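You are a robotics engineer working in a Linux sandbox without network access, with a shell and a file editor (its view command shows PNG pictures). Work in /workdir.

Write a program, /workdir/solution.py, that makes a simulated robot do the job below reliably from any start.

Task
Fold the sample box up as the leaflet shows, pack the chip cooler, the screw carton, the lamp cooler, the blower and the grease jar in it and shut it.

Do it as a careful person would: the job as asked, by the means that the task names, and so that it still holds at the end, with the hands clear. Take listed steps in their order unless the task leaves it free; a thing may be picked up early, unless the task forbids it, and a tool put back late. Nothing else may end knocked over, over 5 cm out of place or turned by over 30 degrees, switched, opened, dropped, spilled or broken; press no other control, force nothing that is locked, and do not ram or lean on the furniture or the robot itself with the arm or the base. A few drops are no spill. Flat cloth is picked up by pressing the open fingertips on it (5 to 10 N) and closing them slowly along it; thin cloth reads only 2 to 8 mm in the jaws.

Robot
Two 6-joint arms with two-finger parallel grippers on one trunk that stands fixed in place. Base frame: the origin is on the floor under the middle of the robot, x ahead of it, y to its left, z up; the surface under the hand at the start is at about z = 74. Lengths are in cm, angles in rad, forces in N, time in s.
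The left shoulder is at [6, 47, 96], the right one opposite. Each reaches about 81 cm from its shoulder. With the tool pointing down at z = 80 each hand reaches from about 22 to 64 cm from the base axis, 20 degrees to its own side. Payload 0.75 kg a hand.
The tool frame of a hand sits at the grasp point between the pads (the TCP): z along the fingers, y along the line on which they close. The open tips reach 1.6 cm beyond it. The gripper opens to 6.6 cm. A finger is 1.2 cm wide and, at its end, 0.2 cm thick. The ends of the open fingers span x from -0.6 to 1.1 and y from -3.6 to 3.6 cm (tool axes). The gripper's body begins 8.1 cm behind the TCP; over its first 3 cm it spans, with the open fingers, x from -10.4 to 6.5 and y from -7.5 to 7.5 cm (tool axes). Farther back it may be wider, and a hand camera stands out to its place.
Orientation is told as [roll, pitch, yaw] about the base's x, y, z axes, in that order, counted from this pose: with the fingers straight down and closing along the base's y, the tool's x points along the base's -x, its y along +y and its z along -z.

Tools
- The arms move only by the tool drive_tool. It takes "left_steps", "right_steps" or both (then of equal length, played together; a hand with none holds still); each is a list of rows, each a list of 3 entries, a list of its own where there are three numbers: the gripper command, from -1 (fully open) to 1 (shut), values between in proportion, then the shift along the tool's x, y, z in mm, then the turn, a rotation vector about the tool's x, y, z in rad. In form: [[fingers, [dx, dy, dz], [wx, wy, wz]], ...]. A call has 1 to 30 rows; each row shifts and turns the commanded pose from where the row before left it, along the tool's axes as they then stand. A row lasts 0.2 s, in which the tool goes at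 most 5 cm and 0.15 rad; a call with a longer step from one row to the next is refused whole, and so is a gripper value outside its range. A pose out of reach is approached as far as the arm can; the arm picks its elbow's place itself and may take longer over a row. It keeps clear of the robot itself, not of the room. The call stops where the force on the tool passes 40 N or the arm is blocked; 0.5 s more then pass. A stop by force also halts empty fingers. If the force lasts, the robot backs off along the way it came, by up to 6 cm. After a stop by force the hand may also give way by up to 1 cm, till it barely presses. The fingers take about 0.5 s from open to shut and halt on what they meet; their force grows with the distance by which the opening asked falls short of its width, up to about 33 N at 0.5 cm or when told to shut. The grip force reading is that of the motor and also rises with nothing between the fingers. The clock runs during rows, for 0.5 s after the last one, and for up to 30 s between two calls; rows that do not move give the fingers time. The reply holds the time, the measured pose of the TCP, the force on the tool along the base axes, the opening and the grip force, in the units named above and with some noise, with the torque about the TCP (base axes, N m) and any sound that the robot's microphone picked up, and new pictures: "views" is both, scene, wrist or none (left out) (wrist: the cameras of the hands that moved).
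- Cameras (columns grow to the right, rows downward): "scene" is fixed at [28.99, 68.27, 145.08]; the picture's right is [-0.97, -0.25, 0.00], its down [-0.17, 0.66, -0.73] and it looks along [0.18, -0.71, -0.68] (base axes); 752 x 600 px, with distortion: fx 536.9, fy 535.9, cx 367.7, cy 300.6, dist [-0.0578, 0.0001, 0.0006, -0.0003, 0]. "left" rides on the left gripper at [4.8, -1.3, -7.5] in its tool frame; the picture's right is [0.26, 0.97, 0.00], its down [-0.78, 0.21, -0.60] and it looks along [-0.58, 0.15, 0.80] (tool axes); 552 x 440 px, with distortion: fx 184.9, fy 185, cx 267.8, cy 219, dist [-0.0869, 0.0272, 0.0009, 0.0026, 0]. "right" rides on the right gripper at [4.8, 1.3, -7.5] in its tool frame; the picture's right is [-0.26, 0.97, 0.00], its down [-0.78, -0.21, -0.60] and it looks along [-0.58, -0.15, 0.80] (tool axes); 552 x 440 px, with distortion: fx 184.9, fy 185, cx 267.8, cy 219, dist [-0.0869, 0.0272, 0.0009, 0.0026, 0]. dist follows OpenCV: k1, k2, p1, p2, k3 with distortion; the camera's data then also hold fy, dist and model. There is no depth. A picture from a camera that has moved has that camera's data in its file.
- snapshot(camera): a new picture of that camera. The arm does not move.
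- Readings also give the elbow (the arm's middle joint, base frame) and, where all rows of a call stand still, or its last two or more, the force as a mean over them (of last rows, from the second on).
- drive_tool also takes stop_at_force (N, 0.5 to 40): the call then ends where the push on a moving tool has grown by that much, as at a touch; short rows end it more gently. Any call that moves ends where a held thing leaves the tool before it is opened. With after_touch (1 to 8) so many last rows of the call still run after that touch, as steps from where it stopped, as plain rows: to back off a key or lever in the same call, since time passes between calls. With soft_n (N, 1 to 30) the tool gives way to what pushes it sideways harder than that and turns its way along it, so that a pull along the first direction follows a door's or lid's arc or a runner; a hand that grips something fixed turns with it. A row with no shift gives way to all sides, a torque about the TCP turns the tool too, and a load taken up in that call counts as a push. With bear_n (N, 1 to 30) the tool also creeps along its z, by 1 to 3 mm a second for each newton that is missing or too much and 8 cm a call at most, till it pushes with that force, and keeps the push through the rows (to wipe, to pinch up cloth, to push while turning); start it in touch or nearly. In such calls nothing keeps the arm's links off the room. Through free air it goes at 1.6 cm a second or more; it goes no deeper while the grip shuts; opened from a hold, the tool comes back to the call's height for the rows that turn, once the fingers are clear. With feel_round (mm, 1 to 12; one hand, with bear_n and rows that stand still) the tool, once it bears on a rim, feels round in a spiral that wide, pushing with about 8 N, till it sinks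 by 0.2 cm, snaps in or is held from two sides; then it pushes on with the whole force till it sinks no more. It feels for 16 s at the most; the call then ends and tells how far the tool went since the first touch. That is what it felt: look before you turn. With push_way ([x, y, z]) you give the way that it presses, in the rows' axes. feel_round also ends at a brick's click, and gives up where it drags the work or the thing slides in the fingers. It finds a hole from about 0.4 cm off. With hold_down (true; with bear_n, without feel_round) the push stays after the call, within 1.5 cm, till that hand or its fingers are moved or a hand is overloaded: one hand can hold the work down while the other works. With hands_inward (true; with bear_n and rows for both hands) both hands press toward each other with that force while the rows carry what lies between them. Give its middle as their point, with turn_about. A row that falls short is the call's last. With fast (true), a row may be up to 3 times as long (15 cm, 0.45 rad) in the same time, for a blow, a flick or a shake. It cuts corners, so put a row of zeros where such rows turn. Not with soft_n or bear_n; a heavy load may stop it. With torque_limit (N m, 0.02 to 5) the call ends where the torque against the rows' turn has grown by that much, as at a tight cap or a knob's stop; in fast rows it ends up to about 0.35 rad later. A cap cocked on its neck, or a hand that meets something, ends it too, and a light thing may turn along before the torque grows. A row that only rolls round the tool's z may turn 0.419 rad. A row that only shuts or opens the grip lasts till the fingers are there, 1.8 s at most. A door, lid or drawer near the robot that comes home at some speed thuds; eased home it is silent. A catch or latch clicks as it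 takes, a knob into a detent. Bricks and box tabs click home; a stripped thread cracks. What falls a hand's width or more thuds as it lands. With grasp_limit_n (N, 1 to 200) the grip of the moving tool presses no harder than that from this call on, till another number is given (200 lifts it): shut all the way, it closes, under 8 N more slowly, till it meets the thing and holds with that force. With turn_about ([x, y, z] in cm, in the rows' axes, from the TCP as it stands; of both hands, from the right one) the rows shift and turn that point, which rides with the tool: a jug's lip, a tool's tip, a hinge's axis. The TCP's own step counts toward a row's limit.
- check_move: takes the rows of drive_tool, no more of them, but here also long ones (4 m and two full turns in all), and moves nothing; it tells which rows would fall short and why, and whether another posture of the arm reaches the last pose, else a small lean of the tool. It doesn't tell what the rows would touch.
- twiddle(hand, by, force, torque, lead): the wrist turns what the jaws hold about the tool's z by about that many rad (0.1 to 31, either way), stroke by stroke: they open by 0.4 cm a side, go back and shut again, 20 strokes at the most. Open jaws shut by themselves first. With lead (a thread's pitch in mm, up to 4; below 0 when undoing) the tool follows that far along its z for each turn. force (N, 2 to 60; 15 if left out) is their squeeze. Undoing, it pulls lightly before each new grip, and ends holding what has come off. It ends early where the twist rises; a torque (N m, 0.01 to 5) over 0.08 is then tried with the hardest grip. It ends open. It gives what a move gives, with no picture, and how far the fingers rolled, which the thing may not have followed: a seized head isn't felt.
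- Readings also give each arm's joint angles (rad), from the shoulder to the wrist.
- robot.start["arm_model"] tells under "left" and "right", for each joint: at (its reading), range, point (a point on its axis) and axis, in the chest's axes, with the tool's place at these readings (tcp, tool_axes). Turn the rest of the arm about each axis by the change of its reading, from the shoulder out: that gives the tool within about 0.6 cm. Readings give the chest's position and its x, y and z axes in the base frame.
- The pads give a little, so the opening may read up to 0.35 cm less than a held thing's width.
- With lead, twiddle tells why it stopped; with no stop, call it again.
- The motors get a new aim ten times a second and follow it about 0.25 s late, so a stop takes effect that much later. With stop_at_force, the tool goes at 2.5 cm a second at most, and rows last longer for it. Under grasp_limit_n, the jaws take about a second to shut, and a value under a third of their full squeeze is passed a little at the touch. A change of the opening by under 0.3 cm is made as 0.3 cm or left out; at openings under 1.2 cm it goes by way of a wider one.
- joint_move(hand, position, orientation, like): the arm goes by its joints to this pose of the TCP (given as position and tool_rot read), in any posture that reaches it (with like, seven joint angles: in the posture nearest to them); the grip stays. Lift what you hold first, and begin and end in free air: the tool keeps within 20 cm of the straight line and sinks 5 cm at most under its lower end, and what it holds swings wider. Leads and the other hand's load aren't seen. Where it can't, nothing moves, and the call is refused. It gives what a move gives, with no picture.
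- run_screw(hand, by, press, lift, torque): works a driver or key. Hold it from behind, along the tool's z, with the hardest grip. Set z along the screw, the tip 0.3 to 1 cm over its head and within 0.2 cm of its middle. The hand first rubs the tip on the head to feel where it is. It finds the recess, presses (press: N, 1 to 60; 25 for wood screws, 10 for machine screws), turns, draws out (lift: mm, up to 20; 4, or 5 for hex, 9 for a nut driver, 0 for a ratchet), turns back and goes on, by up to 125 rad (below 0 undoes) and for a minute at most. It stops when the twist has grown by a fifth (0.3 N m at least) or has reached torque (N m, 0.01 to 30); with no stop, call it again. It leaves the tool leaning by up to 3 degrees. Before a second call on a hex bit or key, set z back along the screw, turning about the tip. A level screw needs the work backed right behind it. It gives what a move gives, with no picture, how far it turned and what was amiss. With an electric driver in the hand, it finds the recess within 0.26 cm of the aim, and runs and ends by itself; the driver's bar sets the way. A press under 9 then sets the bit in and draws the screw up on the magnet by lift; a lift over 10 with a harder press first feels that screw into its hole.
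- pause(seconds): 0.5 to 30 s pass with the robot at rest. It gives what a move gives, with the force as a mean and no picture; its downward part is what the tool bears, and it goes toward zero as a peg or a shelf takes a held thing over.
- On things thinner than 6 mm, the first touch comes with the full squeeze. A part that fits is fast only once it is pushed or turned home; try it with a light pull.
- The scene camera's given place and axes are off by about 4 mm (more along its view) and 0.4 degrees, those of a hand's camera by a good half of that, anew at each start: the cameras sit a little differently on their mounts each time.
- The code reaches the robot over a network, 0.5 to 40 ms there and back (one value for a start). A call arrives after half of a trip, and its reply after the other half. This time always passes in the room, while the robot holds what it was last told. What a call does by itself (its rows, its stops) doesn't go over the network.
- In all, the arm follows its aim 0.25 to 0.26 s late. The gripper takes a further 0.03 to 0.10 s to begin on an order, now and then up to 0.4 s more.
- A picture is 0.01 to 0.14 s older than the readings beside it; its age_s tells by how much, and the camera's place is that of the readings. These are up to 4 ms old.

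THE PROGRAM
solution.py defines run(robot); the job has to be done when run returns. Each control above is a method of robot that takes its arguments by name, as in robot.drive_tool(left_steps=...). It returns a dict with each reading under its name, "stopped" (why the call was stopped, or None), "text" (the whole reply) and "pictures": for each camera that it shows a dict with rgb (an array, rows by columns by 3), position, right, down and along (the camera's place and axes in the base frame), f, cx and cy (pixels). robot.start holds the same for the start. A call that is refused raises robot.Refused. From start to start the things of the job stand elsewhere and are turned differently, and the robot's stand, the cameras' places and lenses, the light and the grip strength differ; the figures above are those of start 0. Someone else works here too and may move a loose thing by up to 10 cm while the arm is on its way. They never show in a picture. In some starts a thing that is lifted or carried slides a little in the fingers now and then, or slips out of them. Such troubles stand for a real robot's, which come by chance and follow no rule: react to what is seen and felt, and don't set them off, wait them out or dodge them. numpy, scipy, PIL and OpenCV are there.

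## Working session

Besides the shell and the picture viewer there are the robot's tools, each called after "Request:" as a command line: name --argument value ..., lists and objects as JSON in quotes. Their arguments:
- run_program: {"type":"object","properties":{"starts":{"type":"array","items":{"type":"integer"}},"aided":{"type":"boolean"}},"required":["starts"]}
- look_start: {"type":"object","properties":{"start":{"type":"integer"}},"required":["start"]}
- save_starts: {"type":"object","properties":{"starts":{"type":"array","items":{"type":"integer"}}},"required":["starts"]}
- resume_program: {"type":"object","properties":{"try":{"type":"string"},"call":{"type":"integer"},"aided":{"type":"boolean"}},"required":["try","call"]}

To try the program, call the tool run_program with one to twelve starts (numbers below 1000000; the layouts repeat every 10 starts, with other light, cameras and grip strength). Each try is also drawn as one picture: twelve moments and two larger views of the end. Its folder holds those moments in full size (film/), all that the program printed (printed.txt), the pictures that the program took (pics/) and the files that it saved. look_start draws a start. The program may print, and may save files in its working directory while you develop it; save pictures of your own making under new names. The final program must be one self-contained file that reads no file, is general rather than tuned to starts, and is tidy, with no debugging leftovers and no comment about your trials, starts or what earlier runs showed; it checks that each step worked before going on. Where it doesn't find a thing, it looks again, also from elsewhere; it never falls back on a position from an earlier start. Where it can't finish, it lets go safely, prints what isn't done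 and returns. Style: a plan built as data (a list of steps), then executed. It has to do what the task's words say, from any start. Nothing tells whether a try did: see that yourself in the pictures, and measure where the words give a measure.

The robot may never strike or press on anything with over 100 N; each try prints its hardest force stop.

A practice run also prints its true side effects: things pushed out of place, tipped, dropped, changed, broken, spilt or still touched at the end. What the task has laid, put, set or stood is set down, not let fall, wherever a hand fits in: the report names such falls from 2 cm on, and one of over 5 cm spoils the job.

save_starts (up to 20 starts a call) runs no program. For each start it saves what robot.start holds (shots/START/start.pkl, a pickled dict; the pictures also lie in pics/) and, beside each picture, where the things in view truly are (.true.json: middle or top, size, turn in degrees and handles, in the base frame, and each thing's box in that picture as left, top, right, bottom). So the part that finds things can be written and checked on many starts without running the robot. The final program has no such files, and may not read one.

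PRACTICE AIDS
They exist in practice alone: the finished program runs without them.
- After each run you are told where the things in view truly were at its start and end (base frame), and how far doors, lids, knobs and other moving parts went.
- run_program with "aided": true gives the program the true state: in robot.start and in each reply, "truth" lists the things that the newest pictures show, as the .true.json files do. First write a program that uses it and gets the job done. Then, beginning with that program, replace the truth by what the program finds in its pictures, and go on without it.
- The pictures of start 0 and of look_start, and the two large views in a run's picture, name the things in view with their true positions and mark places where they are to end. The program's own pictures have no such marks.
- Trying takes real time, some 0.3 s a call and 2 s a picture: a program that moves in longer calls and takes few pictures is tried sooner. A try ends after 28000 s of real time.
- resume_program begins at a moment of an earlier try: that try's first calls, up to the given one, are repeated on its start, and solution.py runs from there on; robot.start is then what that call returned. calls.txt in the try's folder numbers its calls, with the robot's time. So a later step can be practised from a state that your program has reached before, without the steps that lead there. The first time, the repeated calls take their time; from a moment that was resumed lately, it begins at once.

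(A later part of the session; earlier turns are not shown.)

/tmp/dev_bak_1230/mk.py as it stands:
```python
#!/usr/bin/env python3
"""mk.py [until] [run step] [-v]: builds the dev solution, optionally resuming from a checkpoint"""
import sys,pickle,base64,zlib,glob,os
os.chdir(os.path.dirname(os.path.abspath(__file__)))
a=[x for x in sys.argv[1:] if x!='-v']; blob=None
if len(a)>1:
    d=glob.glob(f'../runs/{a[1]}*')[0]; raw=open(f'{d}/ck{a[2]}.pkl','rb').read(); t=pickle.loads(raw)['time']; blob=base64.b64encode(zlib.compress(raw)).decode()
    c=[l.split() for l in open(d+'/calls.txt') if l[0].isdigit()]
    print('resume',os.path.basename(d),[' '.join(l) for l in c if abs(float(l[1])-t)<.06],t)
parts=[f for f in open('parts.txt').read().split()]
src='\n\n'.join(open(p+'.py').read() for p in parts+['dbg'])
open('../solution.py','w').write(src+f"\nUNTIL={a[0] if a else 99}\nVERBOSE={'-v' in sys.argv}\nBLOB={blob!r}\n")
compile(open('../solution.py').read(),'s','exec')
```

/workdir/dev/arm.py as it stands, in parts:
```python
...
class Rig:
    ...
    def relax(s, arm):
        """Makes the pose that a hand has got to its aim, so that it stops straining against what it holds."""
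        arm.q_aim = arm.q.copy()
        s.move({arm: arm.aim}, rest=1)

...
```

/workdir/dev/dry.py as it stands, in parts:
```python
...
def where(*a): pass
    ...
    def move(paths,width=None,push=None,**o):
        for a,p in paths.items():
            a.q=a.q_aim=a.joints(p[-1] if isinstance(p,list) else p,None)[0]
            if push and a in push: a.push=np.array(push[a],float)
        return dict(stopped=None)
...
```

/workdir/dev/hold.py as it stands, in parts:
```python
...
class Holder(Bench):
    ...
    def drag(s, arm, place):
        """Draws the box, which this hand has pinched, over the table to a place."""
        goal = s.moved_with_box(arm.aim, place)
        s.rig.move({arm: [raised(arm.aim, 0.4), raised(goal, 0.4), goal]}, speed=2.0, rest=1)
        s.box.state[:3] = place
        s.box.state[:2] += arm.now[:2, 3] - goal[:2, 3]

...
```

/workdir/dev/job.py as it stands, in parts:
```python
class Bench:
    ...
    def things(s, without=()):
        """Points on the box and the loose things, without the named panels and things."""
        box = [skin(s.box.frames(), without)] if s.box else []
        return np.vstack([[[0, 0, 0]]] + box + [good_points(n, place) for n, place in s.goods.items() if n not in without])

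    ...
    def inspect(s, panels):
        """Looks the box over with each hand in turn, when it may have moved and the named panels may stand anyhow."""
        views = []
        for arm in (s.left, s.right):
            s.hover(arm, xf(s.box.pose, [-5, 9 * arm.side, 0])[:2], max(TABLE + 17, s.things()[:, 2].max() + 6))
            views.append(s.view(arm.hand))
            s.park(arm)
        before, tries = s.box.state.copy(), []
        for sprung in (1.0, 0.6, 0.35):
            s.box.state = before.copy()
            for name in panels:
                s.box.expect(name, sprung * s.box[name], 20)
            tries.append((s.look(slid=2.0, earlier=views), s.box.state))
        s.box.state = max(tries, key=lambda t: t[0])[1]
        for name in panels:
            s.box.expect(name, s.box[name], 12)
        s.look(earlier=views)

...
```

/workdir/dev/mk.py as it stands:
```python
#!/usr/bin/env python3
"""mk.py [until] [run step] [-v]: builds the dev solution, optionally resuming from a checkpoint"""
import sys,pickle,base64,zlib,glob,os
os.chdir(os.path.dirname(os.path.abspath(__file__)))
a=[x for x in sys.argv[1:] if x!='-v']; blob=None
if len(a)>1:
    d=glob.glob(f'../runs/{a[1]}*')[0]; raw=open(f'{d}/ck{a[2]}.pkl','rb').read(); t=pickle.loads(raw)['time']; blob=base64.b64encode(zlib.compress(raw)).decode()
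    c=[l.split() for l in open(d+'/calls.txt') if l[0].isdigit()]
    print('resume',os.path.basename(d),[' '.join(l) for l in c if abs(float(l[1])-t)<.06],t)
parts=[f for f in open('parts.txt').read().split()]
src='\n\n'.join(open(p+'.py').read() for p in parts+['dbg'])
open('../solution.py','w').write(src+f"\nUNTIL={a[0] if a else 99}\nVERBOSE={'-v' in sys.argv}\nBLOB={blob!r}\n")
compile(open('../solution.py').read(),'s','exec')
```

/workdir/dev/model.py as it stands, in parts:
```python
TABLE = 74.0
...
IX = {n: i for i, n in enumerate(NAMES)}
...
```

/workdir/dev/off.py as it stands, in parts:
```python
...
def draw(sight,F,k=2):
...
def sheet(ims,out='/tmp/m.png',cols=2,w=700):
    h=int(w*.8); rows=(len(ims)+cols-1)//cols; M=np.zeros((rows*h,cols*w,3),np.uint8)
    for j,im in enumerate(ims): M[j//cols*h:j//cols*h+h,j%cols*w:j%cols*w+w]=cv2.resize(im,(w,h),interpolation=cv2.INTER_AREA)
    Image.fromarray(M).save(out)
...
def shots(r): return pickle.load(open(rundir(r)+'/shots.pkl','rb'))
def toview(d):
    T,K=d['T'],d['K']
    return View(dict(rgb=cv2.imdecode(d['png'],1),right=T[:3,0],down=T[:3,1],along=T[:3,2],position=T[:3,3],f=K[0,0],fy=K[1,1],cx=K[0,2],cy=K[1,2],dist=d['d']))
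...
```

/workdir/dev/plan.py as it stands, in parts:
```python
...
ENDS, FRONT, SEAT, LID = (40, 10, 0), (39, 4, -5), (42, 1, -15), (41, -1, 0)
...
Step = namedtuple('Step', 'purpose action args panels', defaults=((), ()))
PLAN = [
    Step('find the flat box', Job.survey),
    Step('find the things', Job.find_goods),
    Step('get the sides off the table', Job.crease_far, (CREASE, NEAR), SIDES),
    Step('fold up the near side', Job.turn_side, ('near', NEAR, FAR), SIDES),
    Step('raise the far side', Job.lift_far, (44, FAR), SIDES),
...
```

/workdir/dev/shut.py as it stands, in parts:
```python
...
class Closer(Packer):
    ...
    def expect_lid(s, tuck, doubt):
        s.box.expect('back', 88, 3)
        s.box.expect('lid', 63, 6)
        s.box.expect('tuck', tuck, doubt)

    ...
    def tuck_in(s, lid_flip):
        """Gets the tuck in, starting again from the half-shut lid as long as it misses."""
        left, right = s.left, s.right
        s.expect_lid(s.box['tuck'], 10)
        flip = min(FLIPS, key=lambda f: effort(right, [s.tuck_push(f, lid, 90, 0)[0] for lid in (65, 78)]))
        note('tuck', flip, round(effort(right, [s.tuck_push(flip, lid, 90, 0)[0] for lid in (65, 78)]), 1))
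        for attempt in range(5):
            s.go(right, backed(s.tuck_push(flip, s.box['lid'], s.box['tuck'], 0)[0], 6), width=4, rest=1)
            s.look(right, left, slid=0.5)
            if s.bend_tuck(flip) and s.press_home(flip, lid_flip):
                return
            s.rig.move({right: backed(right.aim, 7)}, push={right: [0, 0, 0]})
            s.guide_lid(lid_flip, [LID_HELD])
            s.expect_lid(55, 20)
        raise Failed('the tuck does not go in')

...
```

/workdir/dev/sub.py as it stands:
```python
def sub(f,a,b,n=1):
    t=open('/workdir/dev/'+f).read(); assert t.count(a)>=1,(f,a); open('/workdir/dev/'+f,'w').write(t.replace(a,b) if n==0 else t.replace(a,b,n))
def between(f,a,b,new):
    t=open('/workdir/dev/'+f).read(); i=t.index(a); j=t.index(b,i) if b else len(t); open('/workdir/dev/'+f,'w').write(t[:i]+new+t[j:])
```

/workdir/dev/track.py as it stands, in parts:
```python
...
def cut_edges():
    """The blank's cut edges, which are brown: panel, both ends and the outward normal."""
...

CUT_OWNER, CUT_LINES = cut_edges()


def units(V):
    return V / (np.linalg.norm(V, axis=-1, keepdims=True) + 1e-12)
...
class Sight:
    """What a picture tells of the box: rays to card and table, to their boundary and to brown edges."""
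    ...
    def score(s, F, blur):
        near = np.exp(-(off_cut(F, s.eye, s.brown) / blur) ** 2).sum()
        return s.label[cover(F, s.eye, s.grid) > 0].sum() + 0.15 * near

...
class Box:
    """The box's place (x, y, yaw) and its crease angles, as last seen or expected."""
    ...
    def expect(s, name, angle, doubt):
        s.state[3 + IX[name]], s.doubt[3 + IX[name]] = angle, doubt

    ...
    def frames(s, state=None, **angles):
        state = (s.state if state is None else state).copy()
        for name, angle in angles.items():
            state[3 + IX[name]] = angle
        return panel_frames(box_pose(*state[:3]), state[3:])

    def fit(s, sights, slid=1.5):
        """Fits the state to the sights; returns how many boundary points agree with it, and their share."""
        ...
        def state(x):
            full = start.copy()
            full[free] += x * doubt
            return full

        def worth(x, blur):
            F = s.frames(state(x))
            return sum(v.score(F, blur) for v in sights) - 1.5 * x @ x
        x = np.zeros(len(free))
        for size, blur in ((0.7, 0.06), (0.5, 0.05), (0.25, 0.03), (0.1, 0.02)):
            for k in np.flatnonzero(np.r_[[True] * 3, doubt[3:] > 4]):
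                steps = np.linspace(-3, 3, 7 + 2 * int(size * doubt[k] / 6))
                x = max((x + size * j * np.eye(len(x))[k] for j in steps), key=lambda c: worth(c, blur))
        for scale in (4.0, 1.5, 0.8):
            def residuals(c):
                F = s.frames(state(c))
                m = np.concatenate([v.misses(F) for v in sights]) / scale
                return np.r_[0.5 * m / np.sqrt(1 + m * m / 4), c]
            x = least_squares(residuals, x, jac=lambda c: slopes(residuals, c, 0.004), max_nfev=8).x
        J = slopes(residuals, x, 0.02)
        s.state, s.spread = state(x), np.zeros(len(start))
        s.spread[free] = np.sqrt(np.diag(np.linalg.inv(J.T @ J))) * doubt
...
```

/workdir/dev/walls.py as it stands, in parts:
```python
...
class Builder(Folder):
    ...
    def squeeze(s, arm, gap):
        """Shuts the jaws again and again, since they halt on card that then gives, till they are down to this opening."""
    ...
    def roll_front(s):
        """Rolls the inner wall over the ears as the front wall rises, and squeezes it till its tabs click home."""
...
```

```bash
cd /workdir/dev; cp track.py old/track_104.py; python - <<'E'
from sub import *
sub('track.py','''        for size, blur in ((0.7, 0.06), (0.5, 0.05), (0.25, 0.03), (0.1, 0.02)):
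            for k in np.flatnonzero(np.r_[[True] * 3, doubt[3:] > 4]):
                steps = np.linspace(-3, 3, 7 + 2 * int(size * doubt[k] / 6))
                x = max((x + size * j * np.eye(len(x))[k] for j in steps), key=lambda c: worth(c, blur))
''','''        axes, vague = np.eye(len(start))[:, free], np.r_[[True] * 3, s.doubt[3:] > 4]
        ways = [axes[k] * s.doubt[k] for k in np.flatnonzero(vague)]
        ways += [(axes[i] - axes[j]) * min(s.doubt[[i, j]]) for i, j in IN_LINE if vague[i] and vague[j]]
        for size, blur in ((0.7, 0.06), (0.5, 0.05), (0.25, 0.03), (0.1, 0.02)):
            for way in ways:
                steps = np.linspace(-3, 3, 7 + 2 * int(size * way.max() / 6))
                x = max((x + size * j * way / doubt for j in steps), key=lambda c: worth(c, blur))
''')
sub('track.py','''CUT_OWNER, CUT_LINES = cut_edges()
''','''CUT_OWNER, CUT_LINES = cut_edges()
# Places in the box's state of parallel creases, where one bending more and the other less looks nearly the same.
IN_LINE = [(3 + IX[a], 3 + IX[b]) for a, b in (('back', 'lid'), ('lid', 'tuck'), ('front', 'inner'), ('rim', 'inner'))]
''')
sub('shut.py',"s.expect_lid(s.box['tuck'], 10)","s.expect_lid(55, 20)")
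E
cat > /tmp/a4.py <<'E'
import sys; sys.path.insert(0,'/workdir/dev')
from off import *
for run,k,start in (('104',0,(88,63,60)),('103',2,(88,65,107)),('102_start2',76,(88,88,90))):
    d=shots(run)[k]; sights=[Sight(toview(v)) for v in d['views']]
    for f in (1,.6,.35):
        b=Box(d['state'][:3]); b.state=d['state'].copy(); t=time.time()
        for n,a in zip(('back','lid','tuck'),start): b.expect(n,a*f,20)
        c=b.fit(sights,2.0)
        print(run,f,c[0],round(c[1],2),[round(b[n]) for n in('back','lid','tuck')],[round(d['truth'][1][IX[n]]) for n in('back','lid','tuck')],round(time.time()-t,1),[round(sum(v.score(b.frames(st),.02) for v in sights)) for st in (None,np.r_[b.state[:3],d['truth'][1]])])
E
python /tmp/a4.py
```

```text
104 1 354 0.7 [59, 39, 53] [49, 42, 59] 0.7 [906, 865]
104 0.6 354 0.7 [59, 38, 53] [49, 42, 59] 0.6 [906, 865]
104 0.35 372 0.74 [59, 32, 26] [49, 42, 59] 0.7 [911, 866]
103 1 319 0.72 [38, 66, 61] [38, 37, 64] 0.5 [876, 527]
103 0.6 316 0.71 [38, 56, 39] [38, 37, 64] 0.5 [889, 526]
103 0.35 181 0.44 [47, 14, 54] [38, 37, 64] 0.5 [591, 467]
102_start2 1 282 0.88 [55, 47, 46] [52, 52, 38] 0.5 [835, 828]
102_start2 0.6 282 0.88 [54, 48, 46] [52, 52, 38] 0.5 [835, 829]
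102_start2 0.35 282 0.88 [54, 48, 46] [52, 52, 38] 0.6 [835, 828]
```

```bash
cd /workdir/dev; cat > /tmp/a5.py <<'E'
import sys; sys.path.insert(0,'/workdir/dev')
from off import *
ims=[]
for run,k in (('104',0),('103',2)):
    d=shots(run)[k]; b=Box(d['state'][:3]); b.state=np.r_[d['state'][:3],d['truth'][1]]
    ims+=[draw(Sight(toview(v)),b.frames()) for v in d['views']]
sheet(ims,cols=3,w=500)
E
python /tmp/a5.py
```

```text
(no output)
```

View /tmp/m.png

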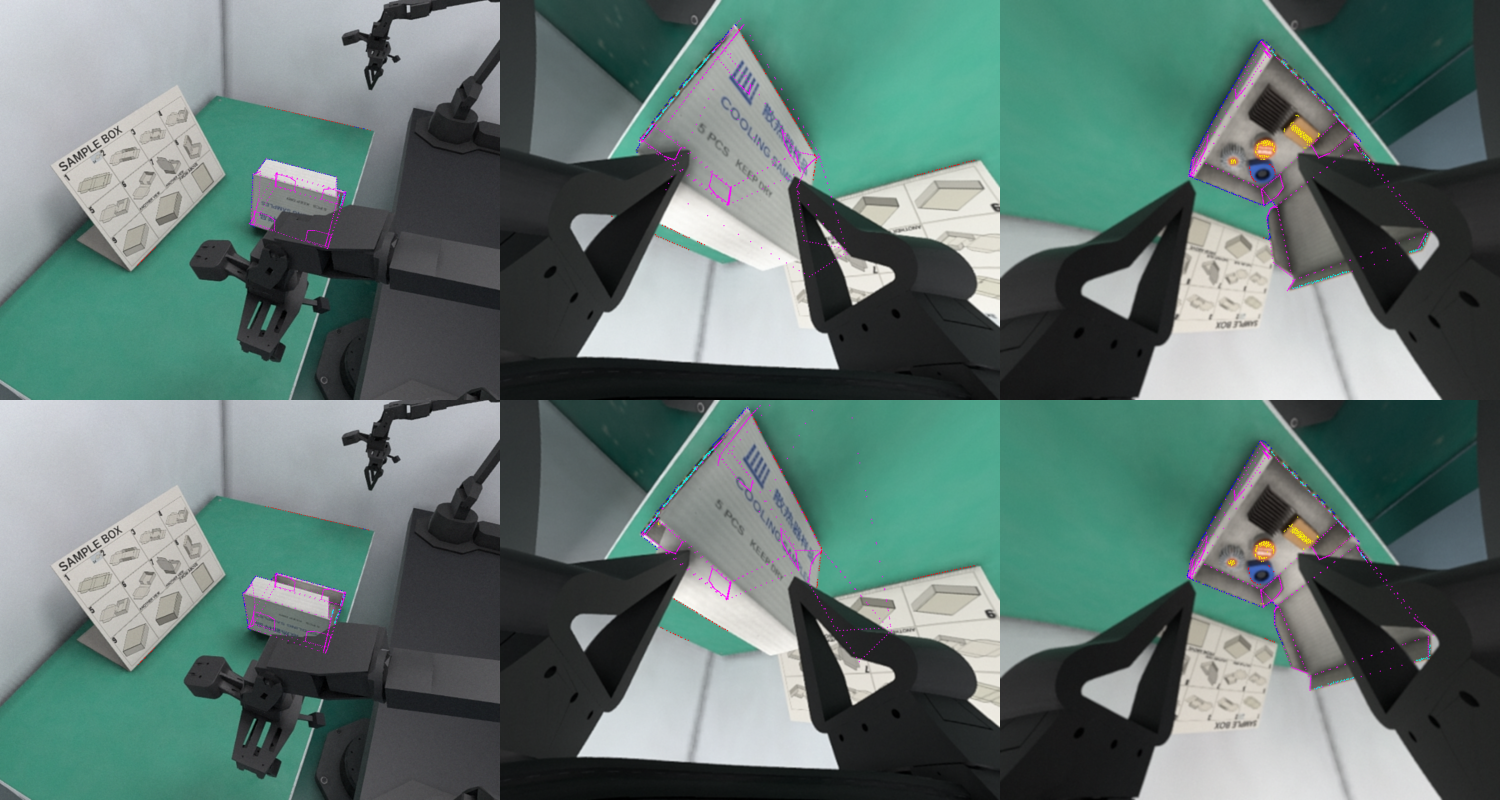

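```bash
cd /workdir/dev; python - <<'E'
from sub import *
sub('job.py',"max(TABLE + 17, s.things()[:, 2].max() + 6))","TABLE + 31 if 'lid' in panels else max(TABLE + 17, s.things()[:, 2].max() + 6))")
E
./mk.py 99; for s in 1 2 4 5 7 8; do echo "-- $s"; W=135 ./nn 102_start$s 11 12 | grep -v -E "look|take|took|press l|held" | sed -E 's/tip\[[^]]*\] //' | cut -c1-130 | awk '/ shut /{n++; last=$0; next} {if(n) print n" x "last; n=0; print}' ; done
```

```text
-- 1
434 == 11 lock_front (42, 1, -15)
445 level r err[0.2 -0.2 -0.2] gap4.73 g1.4 F[-8. -9. 7.] o19/75.92 n83 f82 F90 R10 I86 [39.5 4.4 -5.] 
4 x 473 shut r err[0.2 0.1 0.9] gap0.99 g26.0 F[-7. -9. 13.] n90 f87 fB84 F91 R49 I124 [39.7 4.5 -5.] 
478 press 1.9 [0.45 -0.12 -0.88]
1 x 492 shut r err[0. -0. 0.] gap0.8 g25.6 F[-1. 3. 9.] n90 f88 fB84 F90 R59 I120 K-1 [41.8 2.1 -13.] 
493 light r err[0.1 0. -0.] gap0.87 g8.0 F[-5. -3. 9.] n90 f88 fB84 F90 R59 I120 [41.8 2.1 -13.] 
495 on l err[-0.1 0. 0.] gap0.0 g20.4 F[1. -12. 17.] o9/78.41 n90 f88 fB84 F90 R61 I118 [41.9 2.1 -13.] 
495 ODD drive_tool {'heard': 'click, click'}
497 pressed l err[-0.1 0.1 -0.2] gap0.0 g20.3 F[1. -10. 26.] o5/78.20 n90 f89 fB84 [41.9 2.1 -13.] 
505 dwelt l err[-0.1 0.2 -0.3] gap0.0 g19.7 F[1. -8. 25.] o7/78.12 n90 f89 fB84 F90 R88 I93 [41.9 2. -14.] 
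510 == 12 raise_lid (41, -1, 0)
-- 2
451 == 11 lock_front (42, 1, -15)
462 level r err[0.3 -0.2 -0.2] gap4.71 g0.3 F[-10. -11. 7.] o20/75.88 n84 f85 F90 R12 I82 [39.3 4.2 -5.] 
1 x 486 shut r err[0.3 0.1 0.7] gap0.99 g25.9 F[-14. -18. 9.] n90 f88 F91 R50 I125 [39.4 4.4 -5.] 
491 press 1.5 [0.45 -0.12 -0.88]
1 x 501 shut r err[0. 0. -0.] gap0.81 g20.7 F[-5. -4. 6.] n90 f88 F90 R59 I120 [41.4 2. -13.] 
502 light r err[0. 0. -0.] gap0.81 g20.5 F[-10. -10. 8.] n90 f88 F90 R59 I120 [41.4 2. -13.] 
504 on l err[-0.1 -0.1 0.2] gap0.0 g25.7 F[-0. -1. 15.] o7/78.14 n90 f88 F90 R60 I120 [41.4 1.9 -13.] 
506 pressed l err[-0.1 -0.1 0.1] gap0.0 g25.6 F[0. -14. 30.] o8/78.13 n90 f88 F90 R60 I119 [41.4 1.9 -13.] 
514 dwelt l err[-0.1 -0. 0.1] gap0.0 g25.9 F[0. -10. 27.] o9/78.10 n90 f88 F90 R64 I116 [41.4 1.9 -13.] 
1 x 519 shut r err[0. 0. -0.1] gap0.83 g21.7 F[-6. -6. 7.] n90 f88 F90 R64 I116 [41.4 1.9 -13.] 
519 light r err[0. 0. -0.1] gap0.83 g21.3 F[-5. -4. 8.] n90 f88 F90 R64 I116 [41.4 1.9 -13.] 
522 on l err[-0.2 -0.2 0.1] gap0.0 g25.4 F[1. -6. 16.] o8/78.10 n90 f88 F90 R64 I116 [41.4 1.9 -13.] 
524 pressed l err[-0.2 -0.2 0.1] gap0.0 g25.3 F[-1. -13. 30.] o8/78.08 n90 f88 F90 R65 I115 [41.4 1.9 -13.] 
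531 dwelt l err[-0.2 -0.1 0.1] gap0.0 g25.3 F[-2. -4. 27.] o6/78.02 n90 f88 F90 R70 I110 [41.4 1.9 -13.] 
1 x 536 shut r err[0. 0. -0.1] gap0.83 g22.2 F[-6. -4. 6.] n90 f88 F90 R71 I110 [41.4 1.9 -13.] 
537 light r err[0. 0. -0.1] gap0.83 g21.3 F[-4. -2. 8.] n90 f88 F90 R71 I110 [41.4 1.9 -13.] 
539 on l err[-0. -0.1 0.] gap0.0 g26.0 F[1. -14. 16.] o7/78.02 n90 f88 F90 R71 I109 [41.4 1.9 -13.] 
541 pressed l err[-0. -0. 0.] gap0.0 g25.9 F[-0. -16. 30.] o6/78.01 n90 f88 F90 R72 I108 [41.4 1.9 -13.] 
549 dwelt l err[-0. 0. -0.] gap0.0 g25.6 F[-1. -10. 27.] o6/77.95 n90 f89 [41.4 1.9 -14.] 
1 x 554 shut r err[0. 0. -0.2] gap0.86 g21.8 F[-4. -3. 6.] n90 f89 [41.5 1.9 -14.] 
554 light r err[0. 0. -0.2] gap0.86 g21.9 F[1. 3. 9.] n90 f89 [41.5 1.9 -14.] 
557 on l err[-0.1 0.1 -0.] gap0.0 g25.7 F[-0. -9. 16.] o6/77.94 n90 f89 [41.5 1.9 -14.] 
559 pressed l err[-0.1 0.1 -0.] gap0.0 g25.7 F[0. -14. 30.] o5/77.93 n90 f89 [41.5 1.9 -14.] 
559 ODD pause {'heard': 'click, click'}
566 dwelt l err[-0.1 0.2 -0.1] gap0.0 g25.8 F[-1. -10. 30.] o7/77.91 n90 f89 [41.5 1.9 -14.] 
570 == 12 raise_lid (41, -1, 0)
-- 4
417 == 11 lock_front (42, 1, -15)
428 level r err[0.4 -0.3 -0.1] gap4.65 g0.5 F[-9. -9. 7.] o18/76.15 n84 f85 F85 R11 I89 [39. 3.8 -6.] 
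1 x 452 shut r err[0.2 0.2 0.7] gap0.8 g32.8 F[-5. -6. 7.] n90 f88 F91 R56 I123 [39. 3.9 -6.] 
458 press 1.8 [0.45 -0.12 -0.88]
1 x 472 shut r err[0. -0. -0.] gap0.8 g33.3 F[-2. -0. 8.] n90 f88 F90 R59 I120 K-1 [41. 1.4 -13.] 
473 light r err[0. -0. -0.3] gap0.87 g7.2 F[10. 13. 8.] n90 f88 F90 R60 I119 [41. 1.4 -13.] 
475 on l err[-0.2 -0. -0.1] gap0.0 g26.1 F[-0. -5. 14.] o6/77.91 n90 f88 F90 R61 I118 [41. 1.4 -13.] 
477 pressed l err[-0.2 0.1 -0.2] gap0.0 g25.0 F[-0. -6. 24.] o4/77.83 n90 f88 F90 R69 I111 [41.1 1.3 -14.] 
477 ODD pause {'heard': 'click, click'}
485 dwelt l err[-0.2 0.2 -0.3] gap0.0 g25.6 F[-1. -3. 25.] o4/77.71 n90 f89 [41.1 1.2 -14.] 
489 == 12 raise_lid (41, -1, 0)
-- 5
445 == 11 lock_front (42, 1, -15)
455 level r err[0.2 -0.3 -0.2] gap4.66 g0.7 F[-10. -10. 6.] o20/76.05 n83 f85 F87 R9 I89 [38.7 3.9 -5.] 
2 x 480 shut r err[0.1 0.1 0.6] gap0.89 g20.4 F[-4. -5. 9.] n90 f88 F91 R54 I123 [38.6 4. -5.] 
485 press 1.7 [0.45 -0.12 -0.88]
1 x 499 shut r err[0. 0. -0.] gap0.81 g18.6 F[-3. -2. 6.] n90 f88 F90 R60 I120 [41. 1.6 -14.] 
500 light r err[0. 0. -0.] gap0.81 g18.7 F[-1. 1. 12.] n90 f88 F90 R60 I120 [41. 1.6 -14.] 
502 on l err[-0.1 0.1 -0.2] gap0.0 g19.6 F[1. -4. 14.] o10/78.30 n90 f88 F90 R60 I120 [41. 1.6 -14.] 
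504 pressed l err[-0. 0.2 -0.3] gap0.0 g19.5 F[-1. -7. 25.] o9/78.29 n90 f88 F90 R61 I119 [41. 1.6 -14.] 
511 dwelt l err[-0.1 0.3 -0.4] gap0.0 g18.4 F[1. -8. 22.] o5/78.14 [41.1 1.6 -14.] 
511 ODD drive_tool {'heard': 'click, click'}
516 == 12 raise_lid (41, -1, 0)
-- 7
447 == 11 lock_front (42, 1, -15)
457 level r err[0.2 -0.3 -0.1] gap4.75 g1.3 F[-10. -9. 6.] o22/75.68 n84 f83 F90 R12 I82 [38.9 4.2 -5.] 
2 x 483 shut r err[0.2 0.1 0.9] gap0.97 g24.1 F[-7. -11. 12.] n90 f87 fB84 F91 R50 I124 [39. 4.3 -5.] 
489 press 1.9 [0.45 -0.12 -0.88]
1 x 503 shut r err[-0. -0. -0.] gap0.8 g30.8 F[0. 0. 7.] n90 f88 fB84 F90 R59 I120 K-1 [41. 1.9 -13.] 
504 light r err[-0.1 -0.2 -0.2] gap0.88 g7.0 F[-6. -7. 6.] n90 f88 fB84 F90 R60 I120 K-1 [41. 1.8 -13.] 
507 on l err[-0. 0.1 0.1] gap0.0 g24.8 F[1. -7. 15.] o5/78.29 n90 f88 fB84 F90 R60 I119 [41. 1.8 -13.] 
508 pressed l err[-0. 0.2 -0.] gap0.0 g24.6 F[0. -2. 24.] o4/78.10 n90 f89 fB84 F90 R75 I105 [41. 1.7 -13.] 
508 ODD pause {'heard': 'click, click'}
516 dwelt l err[-0. 0.3 -0.1] gap0.0 g25.4 F[0. -1. 25.] o4/78.05 n90 f89 fB84 [41. 1.7 -13.] 
520 == 12 raise_lid (41, -1, 0)
-- 8
435 == 11 lock_front (42, 1, -15)
446 level r err[0.2 -0.4 -0.1] gap4.72 g1.2 F[-5. -8. 7.] o18/76.20 n84 f82 F88 R13 I83 [39.6 3.8 -5.] 
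7 x 477 shut r err[0.3 0.1 1.4] gap0.97 g28.9 F[-5. -7. 15.] n90 f88 F91 R48 I125 [39.7 3.9 -5.] 
482 press 1.9 [0.45 -0.12 -0.88]
1 x 496 shut r err[0. -0. 0.] gap0.79 g26.7 F[2. 4. 8.] n90 f88 F90 R59 I120 K-2 [41.6 2.1 -12.] 
497 light r err[0. 0. -0.] gap0.86 g8.0 F[3. 3. 9.] n90 f88 F90 R59 I120 [41.6 2.1 -12.] 
500 on l err[-0.2 0.1 -0.] gap0.0 g22.1 F[-1. 2. 13.] o7/78.93 n90 f88 F90 R60 I119 [41.6 2.1 -12.] 
500 ODD drive_tool {'heard': 'click, click'}
502 pressed l err[-0.2 0.2 -0.2] gap0.0 g22.6 F[0. -8. 25.] o5/78.71 n90 f89 [41.6 2. -13.] 
509 dwelt l err[-0.2 0.3 -0.3] gap0.0 g22.1 F[-1. -3. 25.] o5/78.66 n90 f89 F90 R83 I97 [41.6 2. -13.] 
514 == 12 raise_lid (41, -1, 0)
```

```bash
cd /workdir/dev; cat > exp.py <<'E'
def pre(s,place):
    s.roll_front(); s.drag(s.right,place); s.rig.relax(s.right)
def trial(s):
    r=s.right
    for lims in ((6,6,6),(3,3),(1,1,6),(12,6),(9,4)):
        s.squeeze(r,0.93)
        for l in lims:
            s.rig.move({r:r.aim},grasp_limit_n=l,rest=1); where(s,r,f'lim{l}')
PLAN[11:12]=[Step('a',pre,(SEAT,)),Step('b',trial)]
E
sed -i 's/shut plan/shut plan exp/' parts.txt; ./mk.py 13 102_start2 11; cp parts.main parts.txt
```

```text
resume 102_start2 ['236 450.7 s drive_tool'] 450.7
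```

Request:
resume_program --try "102_start2" --call 236 --aided true

```text
start 2: the program ran to its end; ended at 509 s after 42 calls; force stops 0; side effects: sample box front is still touched; sample box inner is still touched; picture: runs/105_start2/film.png
truly, at the start (base frame, cm): sample box middle [45.5, 3.9, 74.1], turned 0.0 degrees; chip cooler middle [34.9, -27.6, 75.2], turned -71.0 degrees; sample box inside top [45.5, 4.0, 74.3], turned 0.0 degrees; screw carton middle [46.1, -31.2, 75.1], turned -122.0 degrees; lamp cooler middle [48.9, -22.2, 75.2], turned -76.0 degrees; blower middle [59.6, -18.5, 75.0], turned -126.0 degrees; grease jar middle [57.7, -33.8, 75.4], turned -109.0 degrees; sample box left side middle [32.8, 3.9, 74.1], turned to 0.0 degrees (shut 90.0, open 0.0); sample box left back ear middle [32.9, 15.1, 74.1], turned to 0.0 degrees (shut 90.0, open 0.0); sample box left front ear middle [32.8, -7.4, 74.1], turned to -0.0 degrees (shut 90.0, open 0.0); sample box back wall middle [45.6, 15.1, 74.1], turned to -0.0 degrees (shut 90.0, open 0.0); sample box front wall middle [45.5, -7.4, 74.1], turned to -0.0 degrees (shut 90.0, open 0.0); sample box wall top middle [45.5, -10.3, 74.1], turned to -0.0 degrees (shut 90.0, open 0.0); sample box inner wall middle [45.5, -13.1, 74.1], turned to -0.0 degrees (shut 90.0, open 0.0); sample box left lid wing middle [33.9, 26.1, 74.1], turned to 0.0 degrees (shut 90.0, open 0.0); sample box right side middle [58.2, 3.8, 74.1], turned to 0.0 degrees (shut 90.0, open 0.0)
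truly, at the end (base frame, cm): sample box middle [41.4, 1.8, 74.2], turned -14.0 degrees; chip cooler middle [34.9, -27.6, 75.2], turned -71.0 degrees; sample box inside top [41.4, 1.9, 74.3], turned -14.0 degrees; screw carton middle [46.1, -31.2, 75.1], turned -122.0 degrees; blower middle [59.6, -18.5, 75.0], turned -126.0 degrees; grease jar middle [57.7, -33.8, 75.4], turned -109.0 degrees; sample box inner wall middle [39.5, -6.0, 77.1], turned to 119.1 degrees (shut 90.0, open 0.0); sample box wall top middle [39.4, -6.3, 79.4], turned to 60.1 degrees (shut 90.0, open 0.0); sample box front wall middle [39.4, -6.6, 76.7], turned to 90.5 degrees (shut 90.0, open 0.0); sample box left side middle [31.6, 4.2, 76.7], turned to 90.2 degrees (shut 90.0, open 0.0); sample box right side middle [51.4, -0.6, 76.7], turned to 88.0 degrees (shut 90.0, open 0.0); sample box left back ear middle [36.3, 11.8, 76.7], turned to 85.6 degrees (shut 90.0, open 0.0); sample box right back ear middle [50.6, 8.3, 76.8], turned to 85.9 degrees (shut 90.0, open 0.0); sample box back wall middle [44.1, 12.7, 74.2], turned to -0.2 degrees (shut 90.0, open 0.0); sample box left lid wing middle [35.3, 26.2, 74.2], turned to 0.0 degrees (shut 90.0, open 0.0); sample box lid middle [46.6, 23.1, 74.2], turned to 0.1 degrees (shut 90.0, open 0.0)
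truly, parts that move: sample box left side turns from 90 (shut) to 0 (open) degrees: 0 at the start, 0 to 140.8 on the way, 90.2 at the end; sample box left back ear turns from 90 (shut) to 0 (open) degrees: 0 at the start, -10.1 to 165.2 on the way, 85.6 at the end; sample box left front ear turns from 90 (shut) to 0 (open) degrees: -0 at the start, -9.9 to 167.1 on the way, 90 at the end; sample box back wall turns from 90 (shut) to 0 (open) degrees: -0 at the start, -1.8 to 8.9 on the way, -0.2 at the end; sample box front wall turns from 90 (shut) to 0 (open) degrees: -0 at the start, -0 to 90.6 on the way, 90.5 at the end; sample box wall top turns from 90 (shut) to 0 (open) degrees: -0 at the start, -0 to 60.1 on the way, 60.1 at the end; sample box inner wall turns from 90 (shut) to 0 (open) degrees: -0 at the start, -0 to 124.4 on the way, 119.1 at the end; sample box left lid wing turns from 90 (shut) to 0 (open) degrees: 0 at the start, 0 to 0 on the way, 0 at the end
```

```bash
cd /workdir/dev; W=120 ./nn 105 11 | grep -E "shut|lim|==" | sed -E 's/tip\[[^]]*\] //; s/n90 f88//' | cut -c1-90
```

```text
451 == 11 pre (42, 1, -15)
486 shut r err[0.1 -0.1 0.5] gap0.86 g28.5 F[1. 0. 10.]  F91 R54 I124 [39.4 4.3 -5.] 
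491 == 12 trial
493 shut r err[0. -0. -0.] gap0.81 g26.3 F[4. 7. 9.]  F90 R59 I121 K-1 [41.4 1.8 -14.] 
494 lim6 r err[0. 0. -0.] gap0.88 g7.1 F[5. 8. 8.]  F90 R59 I120 [41.4 1.8 -14.] 
494 lim6 r err[0. 0. -0.] gap0.88 g7.2 F[4. 7. 8.]  F90 R59 I120 [41.4 1.8 -14.] 
495 lim6 r err[0. 0. -0.] gap0.88 g7.3 F[4. 6. 8.]  F90 R60 I120 [41.4 1.8 -14.] 
496 shut r err[0. 0. -0.] gap0.81 g32.5 F[5. 7. 9.]  F90 R60 I120 [41.4 1.8 -14.] 
497 lim3 r err[0. 0. -0.] gap0.91 g4.2 F[6. 7. 8.]  F90 R60 I119 [41.4 1.8 -14.] 
498 lim3 r err[0. 0. -0.] gap0.91 g4.7 F[4. 6. 7.]  F90 R60 I119 [41.4 1.8 -14.] 
500 shut r err[0. 0. -0.1] gap0.81 g33.3 F[6. 8. 7.]  F90 R60 I120 [41.4 1.8 -14.] 
500 lim1 r err[0. 0. -0.1] gap0.91 g3.6 F[6. 7. 6.]  F90 R60 I119 [41.4 1.8 -14.] 
501 lim1 r err[0. 0. -0.1] gap0.91 g3.6 F[5. 7. 6.]  F90 R60 I119 [41.4 1.8 -14.] 
502 lim6 r err[0. 0. -0.1] gap0.91 g3.0 F[4. 5. 6.]  F90 R60 I119 [41.4 1.8 -14.] 
503 shut r err[0. 0. -0.1] gap0.81 g32.9 F[5. 7. 8.]  F90 R60 I120 [41.4 1.8 -14.] 
504 lim12 r err[0. 0. -0.1] gap0.83 g14.2 F[5. 6. 7.]  F90 R60 I120 [41.4 1.8 -14.] 
505 lim6 r err[0. 0. -0.1] gap0.86 g7.4 F[5. 6. 8.]  F90 R60 I119 [41.4 1.8 -14.] 
506 shut r err[0. 0. -0.1] gap0.81 g32.8 F[4. 6. 7.]  F90 R60 I119 [41.4 1.8 -14.] 
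508 lim9 r err[0. 0. -0.1] gap0.86 g10.9 F[4. 7. 8.]  F90 R60 I119 [41.4 1.8 -14.] 
509 lim4 r err[0. 0. -0.1] gap0.88 g4.9 F[2. 3. 7.]  F90 R60 I119 [41.4 1.8 -14.] 
```

```bash
cd /workdir; grep -E "^[0-9]+ 50[0-3]\." runs/102_start2/calls.txt; cat > solution.py <<'E'
def run(robot):
    def go(g,n=2,**k):
        r=robot.drive_tool(right_steps=[[g,[0,0,0],[0,0,0]]]*n,**k)
        t={t['name'][11:]:t.get('now') for t in r.get('truth',[])}
        print(g,k,r['right_grip_width'],r['right_grip_force'],round(r['time_s'],1),t.get('wall top'))
    print(robot.start['right_grip_force'])
    go(1,grasp_limit_n=6); go(1,grasp_limit_n=3); go(1,grasp_limit_n=1); go(1,grasp_limit_n=200); go(1,grasp_limit_n=200); go(1,grasp_limit_n=6)
    go(0.76,grasp_limit_n=6); go(1,grasp_limit_n=6); go(1,grasp_limit_n=200); go(1,grasp_limit_n=6)
E
```

```text
267 501.1 s drive_tool
268 501.8 s drive_tool
269 502.7 s drive_tool
```

Request:
resume_program --try "102_start2" --call 268 --aided true

```text
start 2: the program ran to its end; ended at 511 s after 10 calls; force stops 0; side effects: sample box front is still touched; sample box inner is still touched; picture: runs/106_start2/film.png
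truly, at the start (base frame, cm): sample box middle [45.5, 3.9, 74.1], turned 0.0 degrees; chip cooler middle [34.9, -27.6, 75.2], turned -71.0 degrees; sample box inside top [45.5, 4.0, 74.3], turned 0.0 degrees; screw carton middle [46.1, -31.2, 75.1], turned -122.0 degrees; lamp cooler middle [48.9, -22.2, 75.2], turned -76.0 degrees; blower middle [59.6, -18.5, 75.0], turned -126.0 degrees; grease jar middle [57.7, -33.8, 75.4], turned -109.0 degrees; sample box left side middle [32.8, 3.9, 74.1], turned to 0.0 degrees (shut 90.0, open 0.0); sample box left back ear middle [32.9, 15.1, 74.1], turned to 0.0 degrees (shut 90.0, open 0.0); sample box left front ear middle [32.8, -7.4, 74.1], turned to -0.0 degrees (shut 90.0, open 0.0); sample box back wall middle [45.6, 15.1, 74.1], turned to -0.0 degrees (shut 90.0, open 0.0); sample box front wall middle [45.5, -7.4, 74.1], turned to -0.0 degrees (shut 90.0, open 0.0); sample box wall top middle [45.5, -10.3, 74.1], turned to -0.0 degrees (shut 90.0, open 0.0); sample box inner wall middle [45.5, -13.1, 74.1], turned to -0.0 degrees (shut 90.0, open 0.0); sample box left lid wing middle [33.9, 26.1, 74.1], turned to 0.0 degrees (shut 90.0, open 0.0); sample box right side middle [58.2, 3.8, 74.1], turned to 0.0 degrees (shut 90.0, open 0.0)
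truly, at the end (base frame, cm): sample box middle [41.4, 1.9, 74.2], turned -13.0 degrees; chip cooler middle [34.9, -27.6, 75.2], turned -71.0 degrees; sample box inside top [41.4, 2.1, 74.3], turned -13.0 degrees; screw carton middle [46.1, -31.2, 75.1], turned -122.0 degrees; blower middle [59.6, -18.5, 75.0], turned -126.0 degrees; grease jar middle [57.7, -33.8, 75.4], turned -109.0 degrees; sample box wall top middle [39.5, -6.2, 79.4], turned to 59.5 degrees (shut 90.0, open 0.0); sample box inner wall middle [39.6, -5.9, 77.1], turned to 120.0 degrees (shut 90.0, open 0.0); sample box front wall middle [39.4, -6.5, 76.7], turned to 90.5 degrees (shut 90.0, open 0.0); sample box left front ear middle [32.5, -4.5, 76.7], turned to 90.0 degrees (shut 90.0, open 0.0); sample box right side middle [51.4, -0.4, 76.8], turned to 87.9 degrees (shut 90.0, open 0.0); sample box left side middle [31.5, 4.2, 76.8], turned to 90.3 degrees (shut 90.0, open 0.0); sample box right back ear middle [50.5, 8.6, 76.9], turned to 85.8 degrees (shut 90.0, open 0.0); sample box left back ear middle [36.2, 11.9, 76.8], turned to 85.6 degrees (shut 90.0, open 0.0); sample box back wall middle [43.9, 12.9, 74.2], turned to -0.4 degrees (shut 90.0, open 0.0); sample box lid middle [46.4, 23.3, 74.2], turned to -0.0 degrees (shut 90.0, open 0.0)
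truly, parts that move: sample box left side turns from 90 (shut) to 0 (open) degrees: 0 at the start, 0 to 90.3 on the way, 90.3 at the end; sample box left back ear turns from 90 (shut) to 0 (open) degrees: 0 at the start, 0 to 85.7 on the way, 85.6 at the end; sample box left front ear turns from 90 (shut) to 0 (open) degrees: -0 at the start, -0 to 90.8 on the way, 90 at the end; sample box back wall turns from 90 (shut) to 0 (open) degrees: -0 at the start, -0.4 to -0 on the way, -0.4 at the end; sample box front wall turns from 90 (shut) to 0 (open) degrees: -0 at the start, -0 to 90.6 on the way, 90.5 at the end; sample box wall top turns from 90 (shut) to 0 (open) degrees: -0 at the start, -0 to 59.5 on the way, 59.5 at the end; sample box inner wall turns from 90 (shut) to 0 (open) degrees: -0 at the start, -0 to 125.7 on the way, 120 at the end; sample box left lid wing turns from 90 (shut) to 0 (open) degrees: 0 at the start, 0 to 0 on the way, 0 at the end
21.6
1 {'grasp_limit_n': 6} 0.81 20.8 502.7 59.4
1 {'grasp_limit_n': 3} 0.81 21.2 503.6 59.4
1 {'grasp_limit_n': 1} 0.81 20.9 504.6 59.4
1 {'grasp_limit_n': 200} 0.81 20.5 505.5 59.4
1 {'grasp_limit_n': 200} 0.81 20.5 506.5 59.4
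1 {'grasp_limit_n': 6} 0.81 20.4 507.4 59.4
0.76 {'grasp_limit_n': 6} 0.81 20.6 508.3 59.4
1 {'grasp_limit_n': 6} 0.81 20.7 509.3 59.5
1 {'grasp_limit_n': 200} 0.81 21.0 510.2 59.5
1 {'grasp_limit_n': 6} 0.81 20.1 511.1 59.5
```

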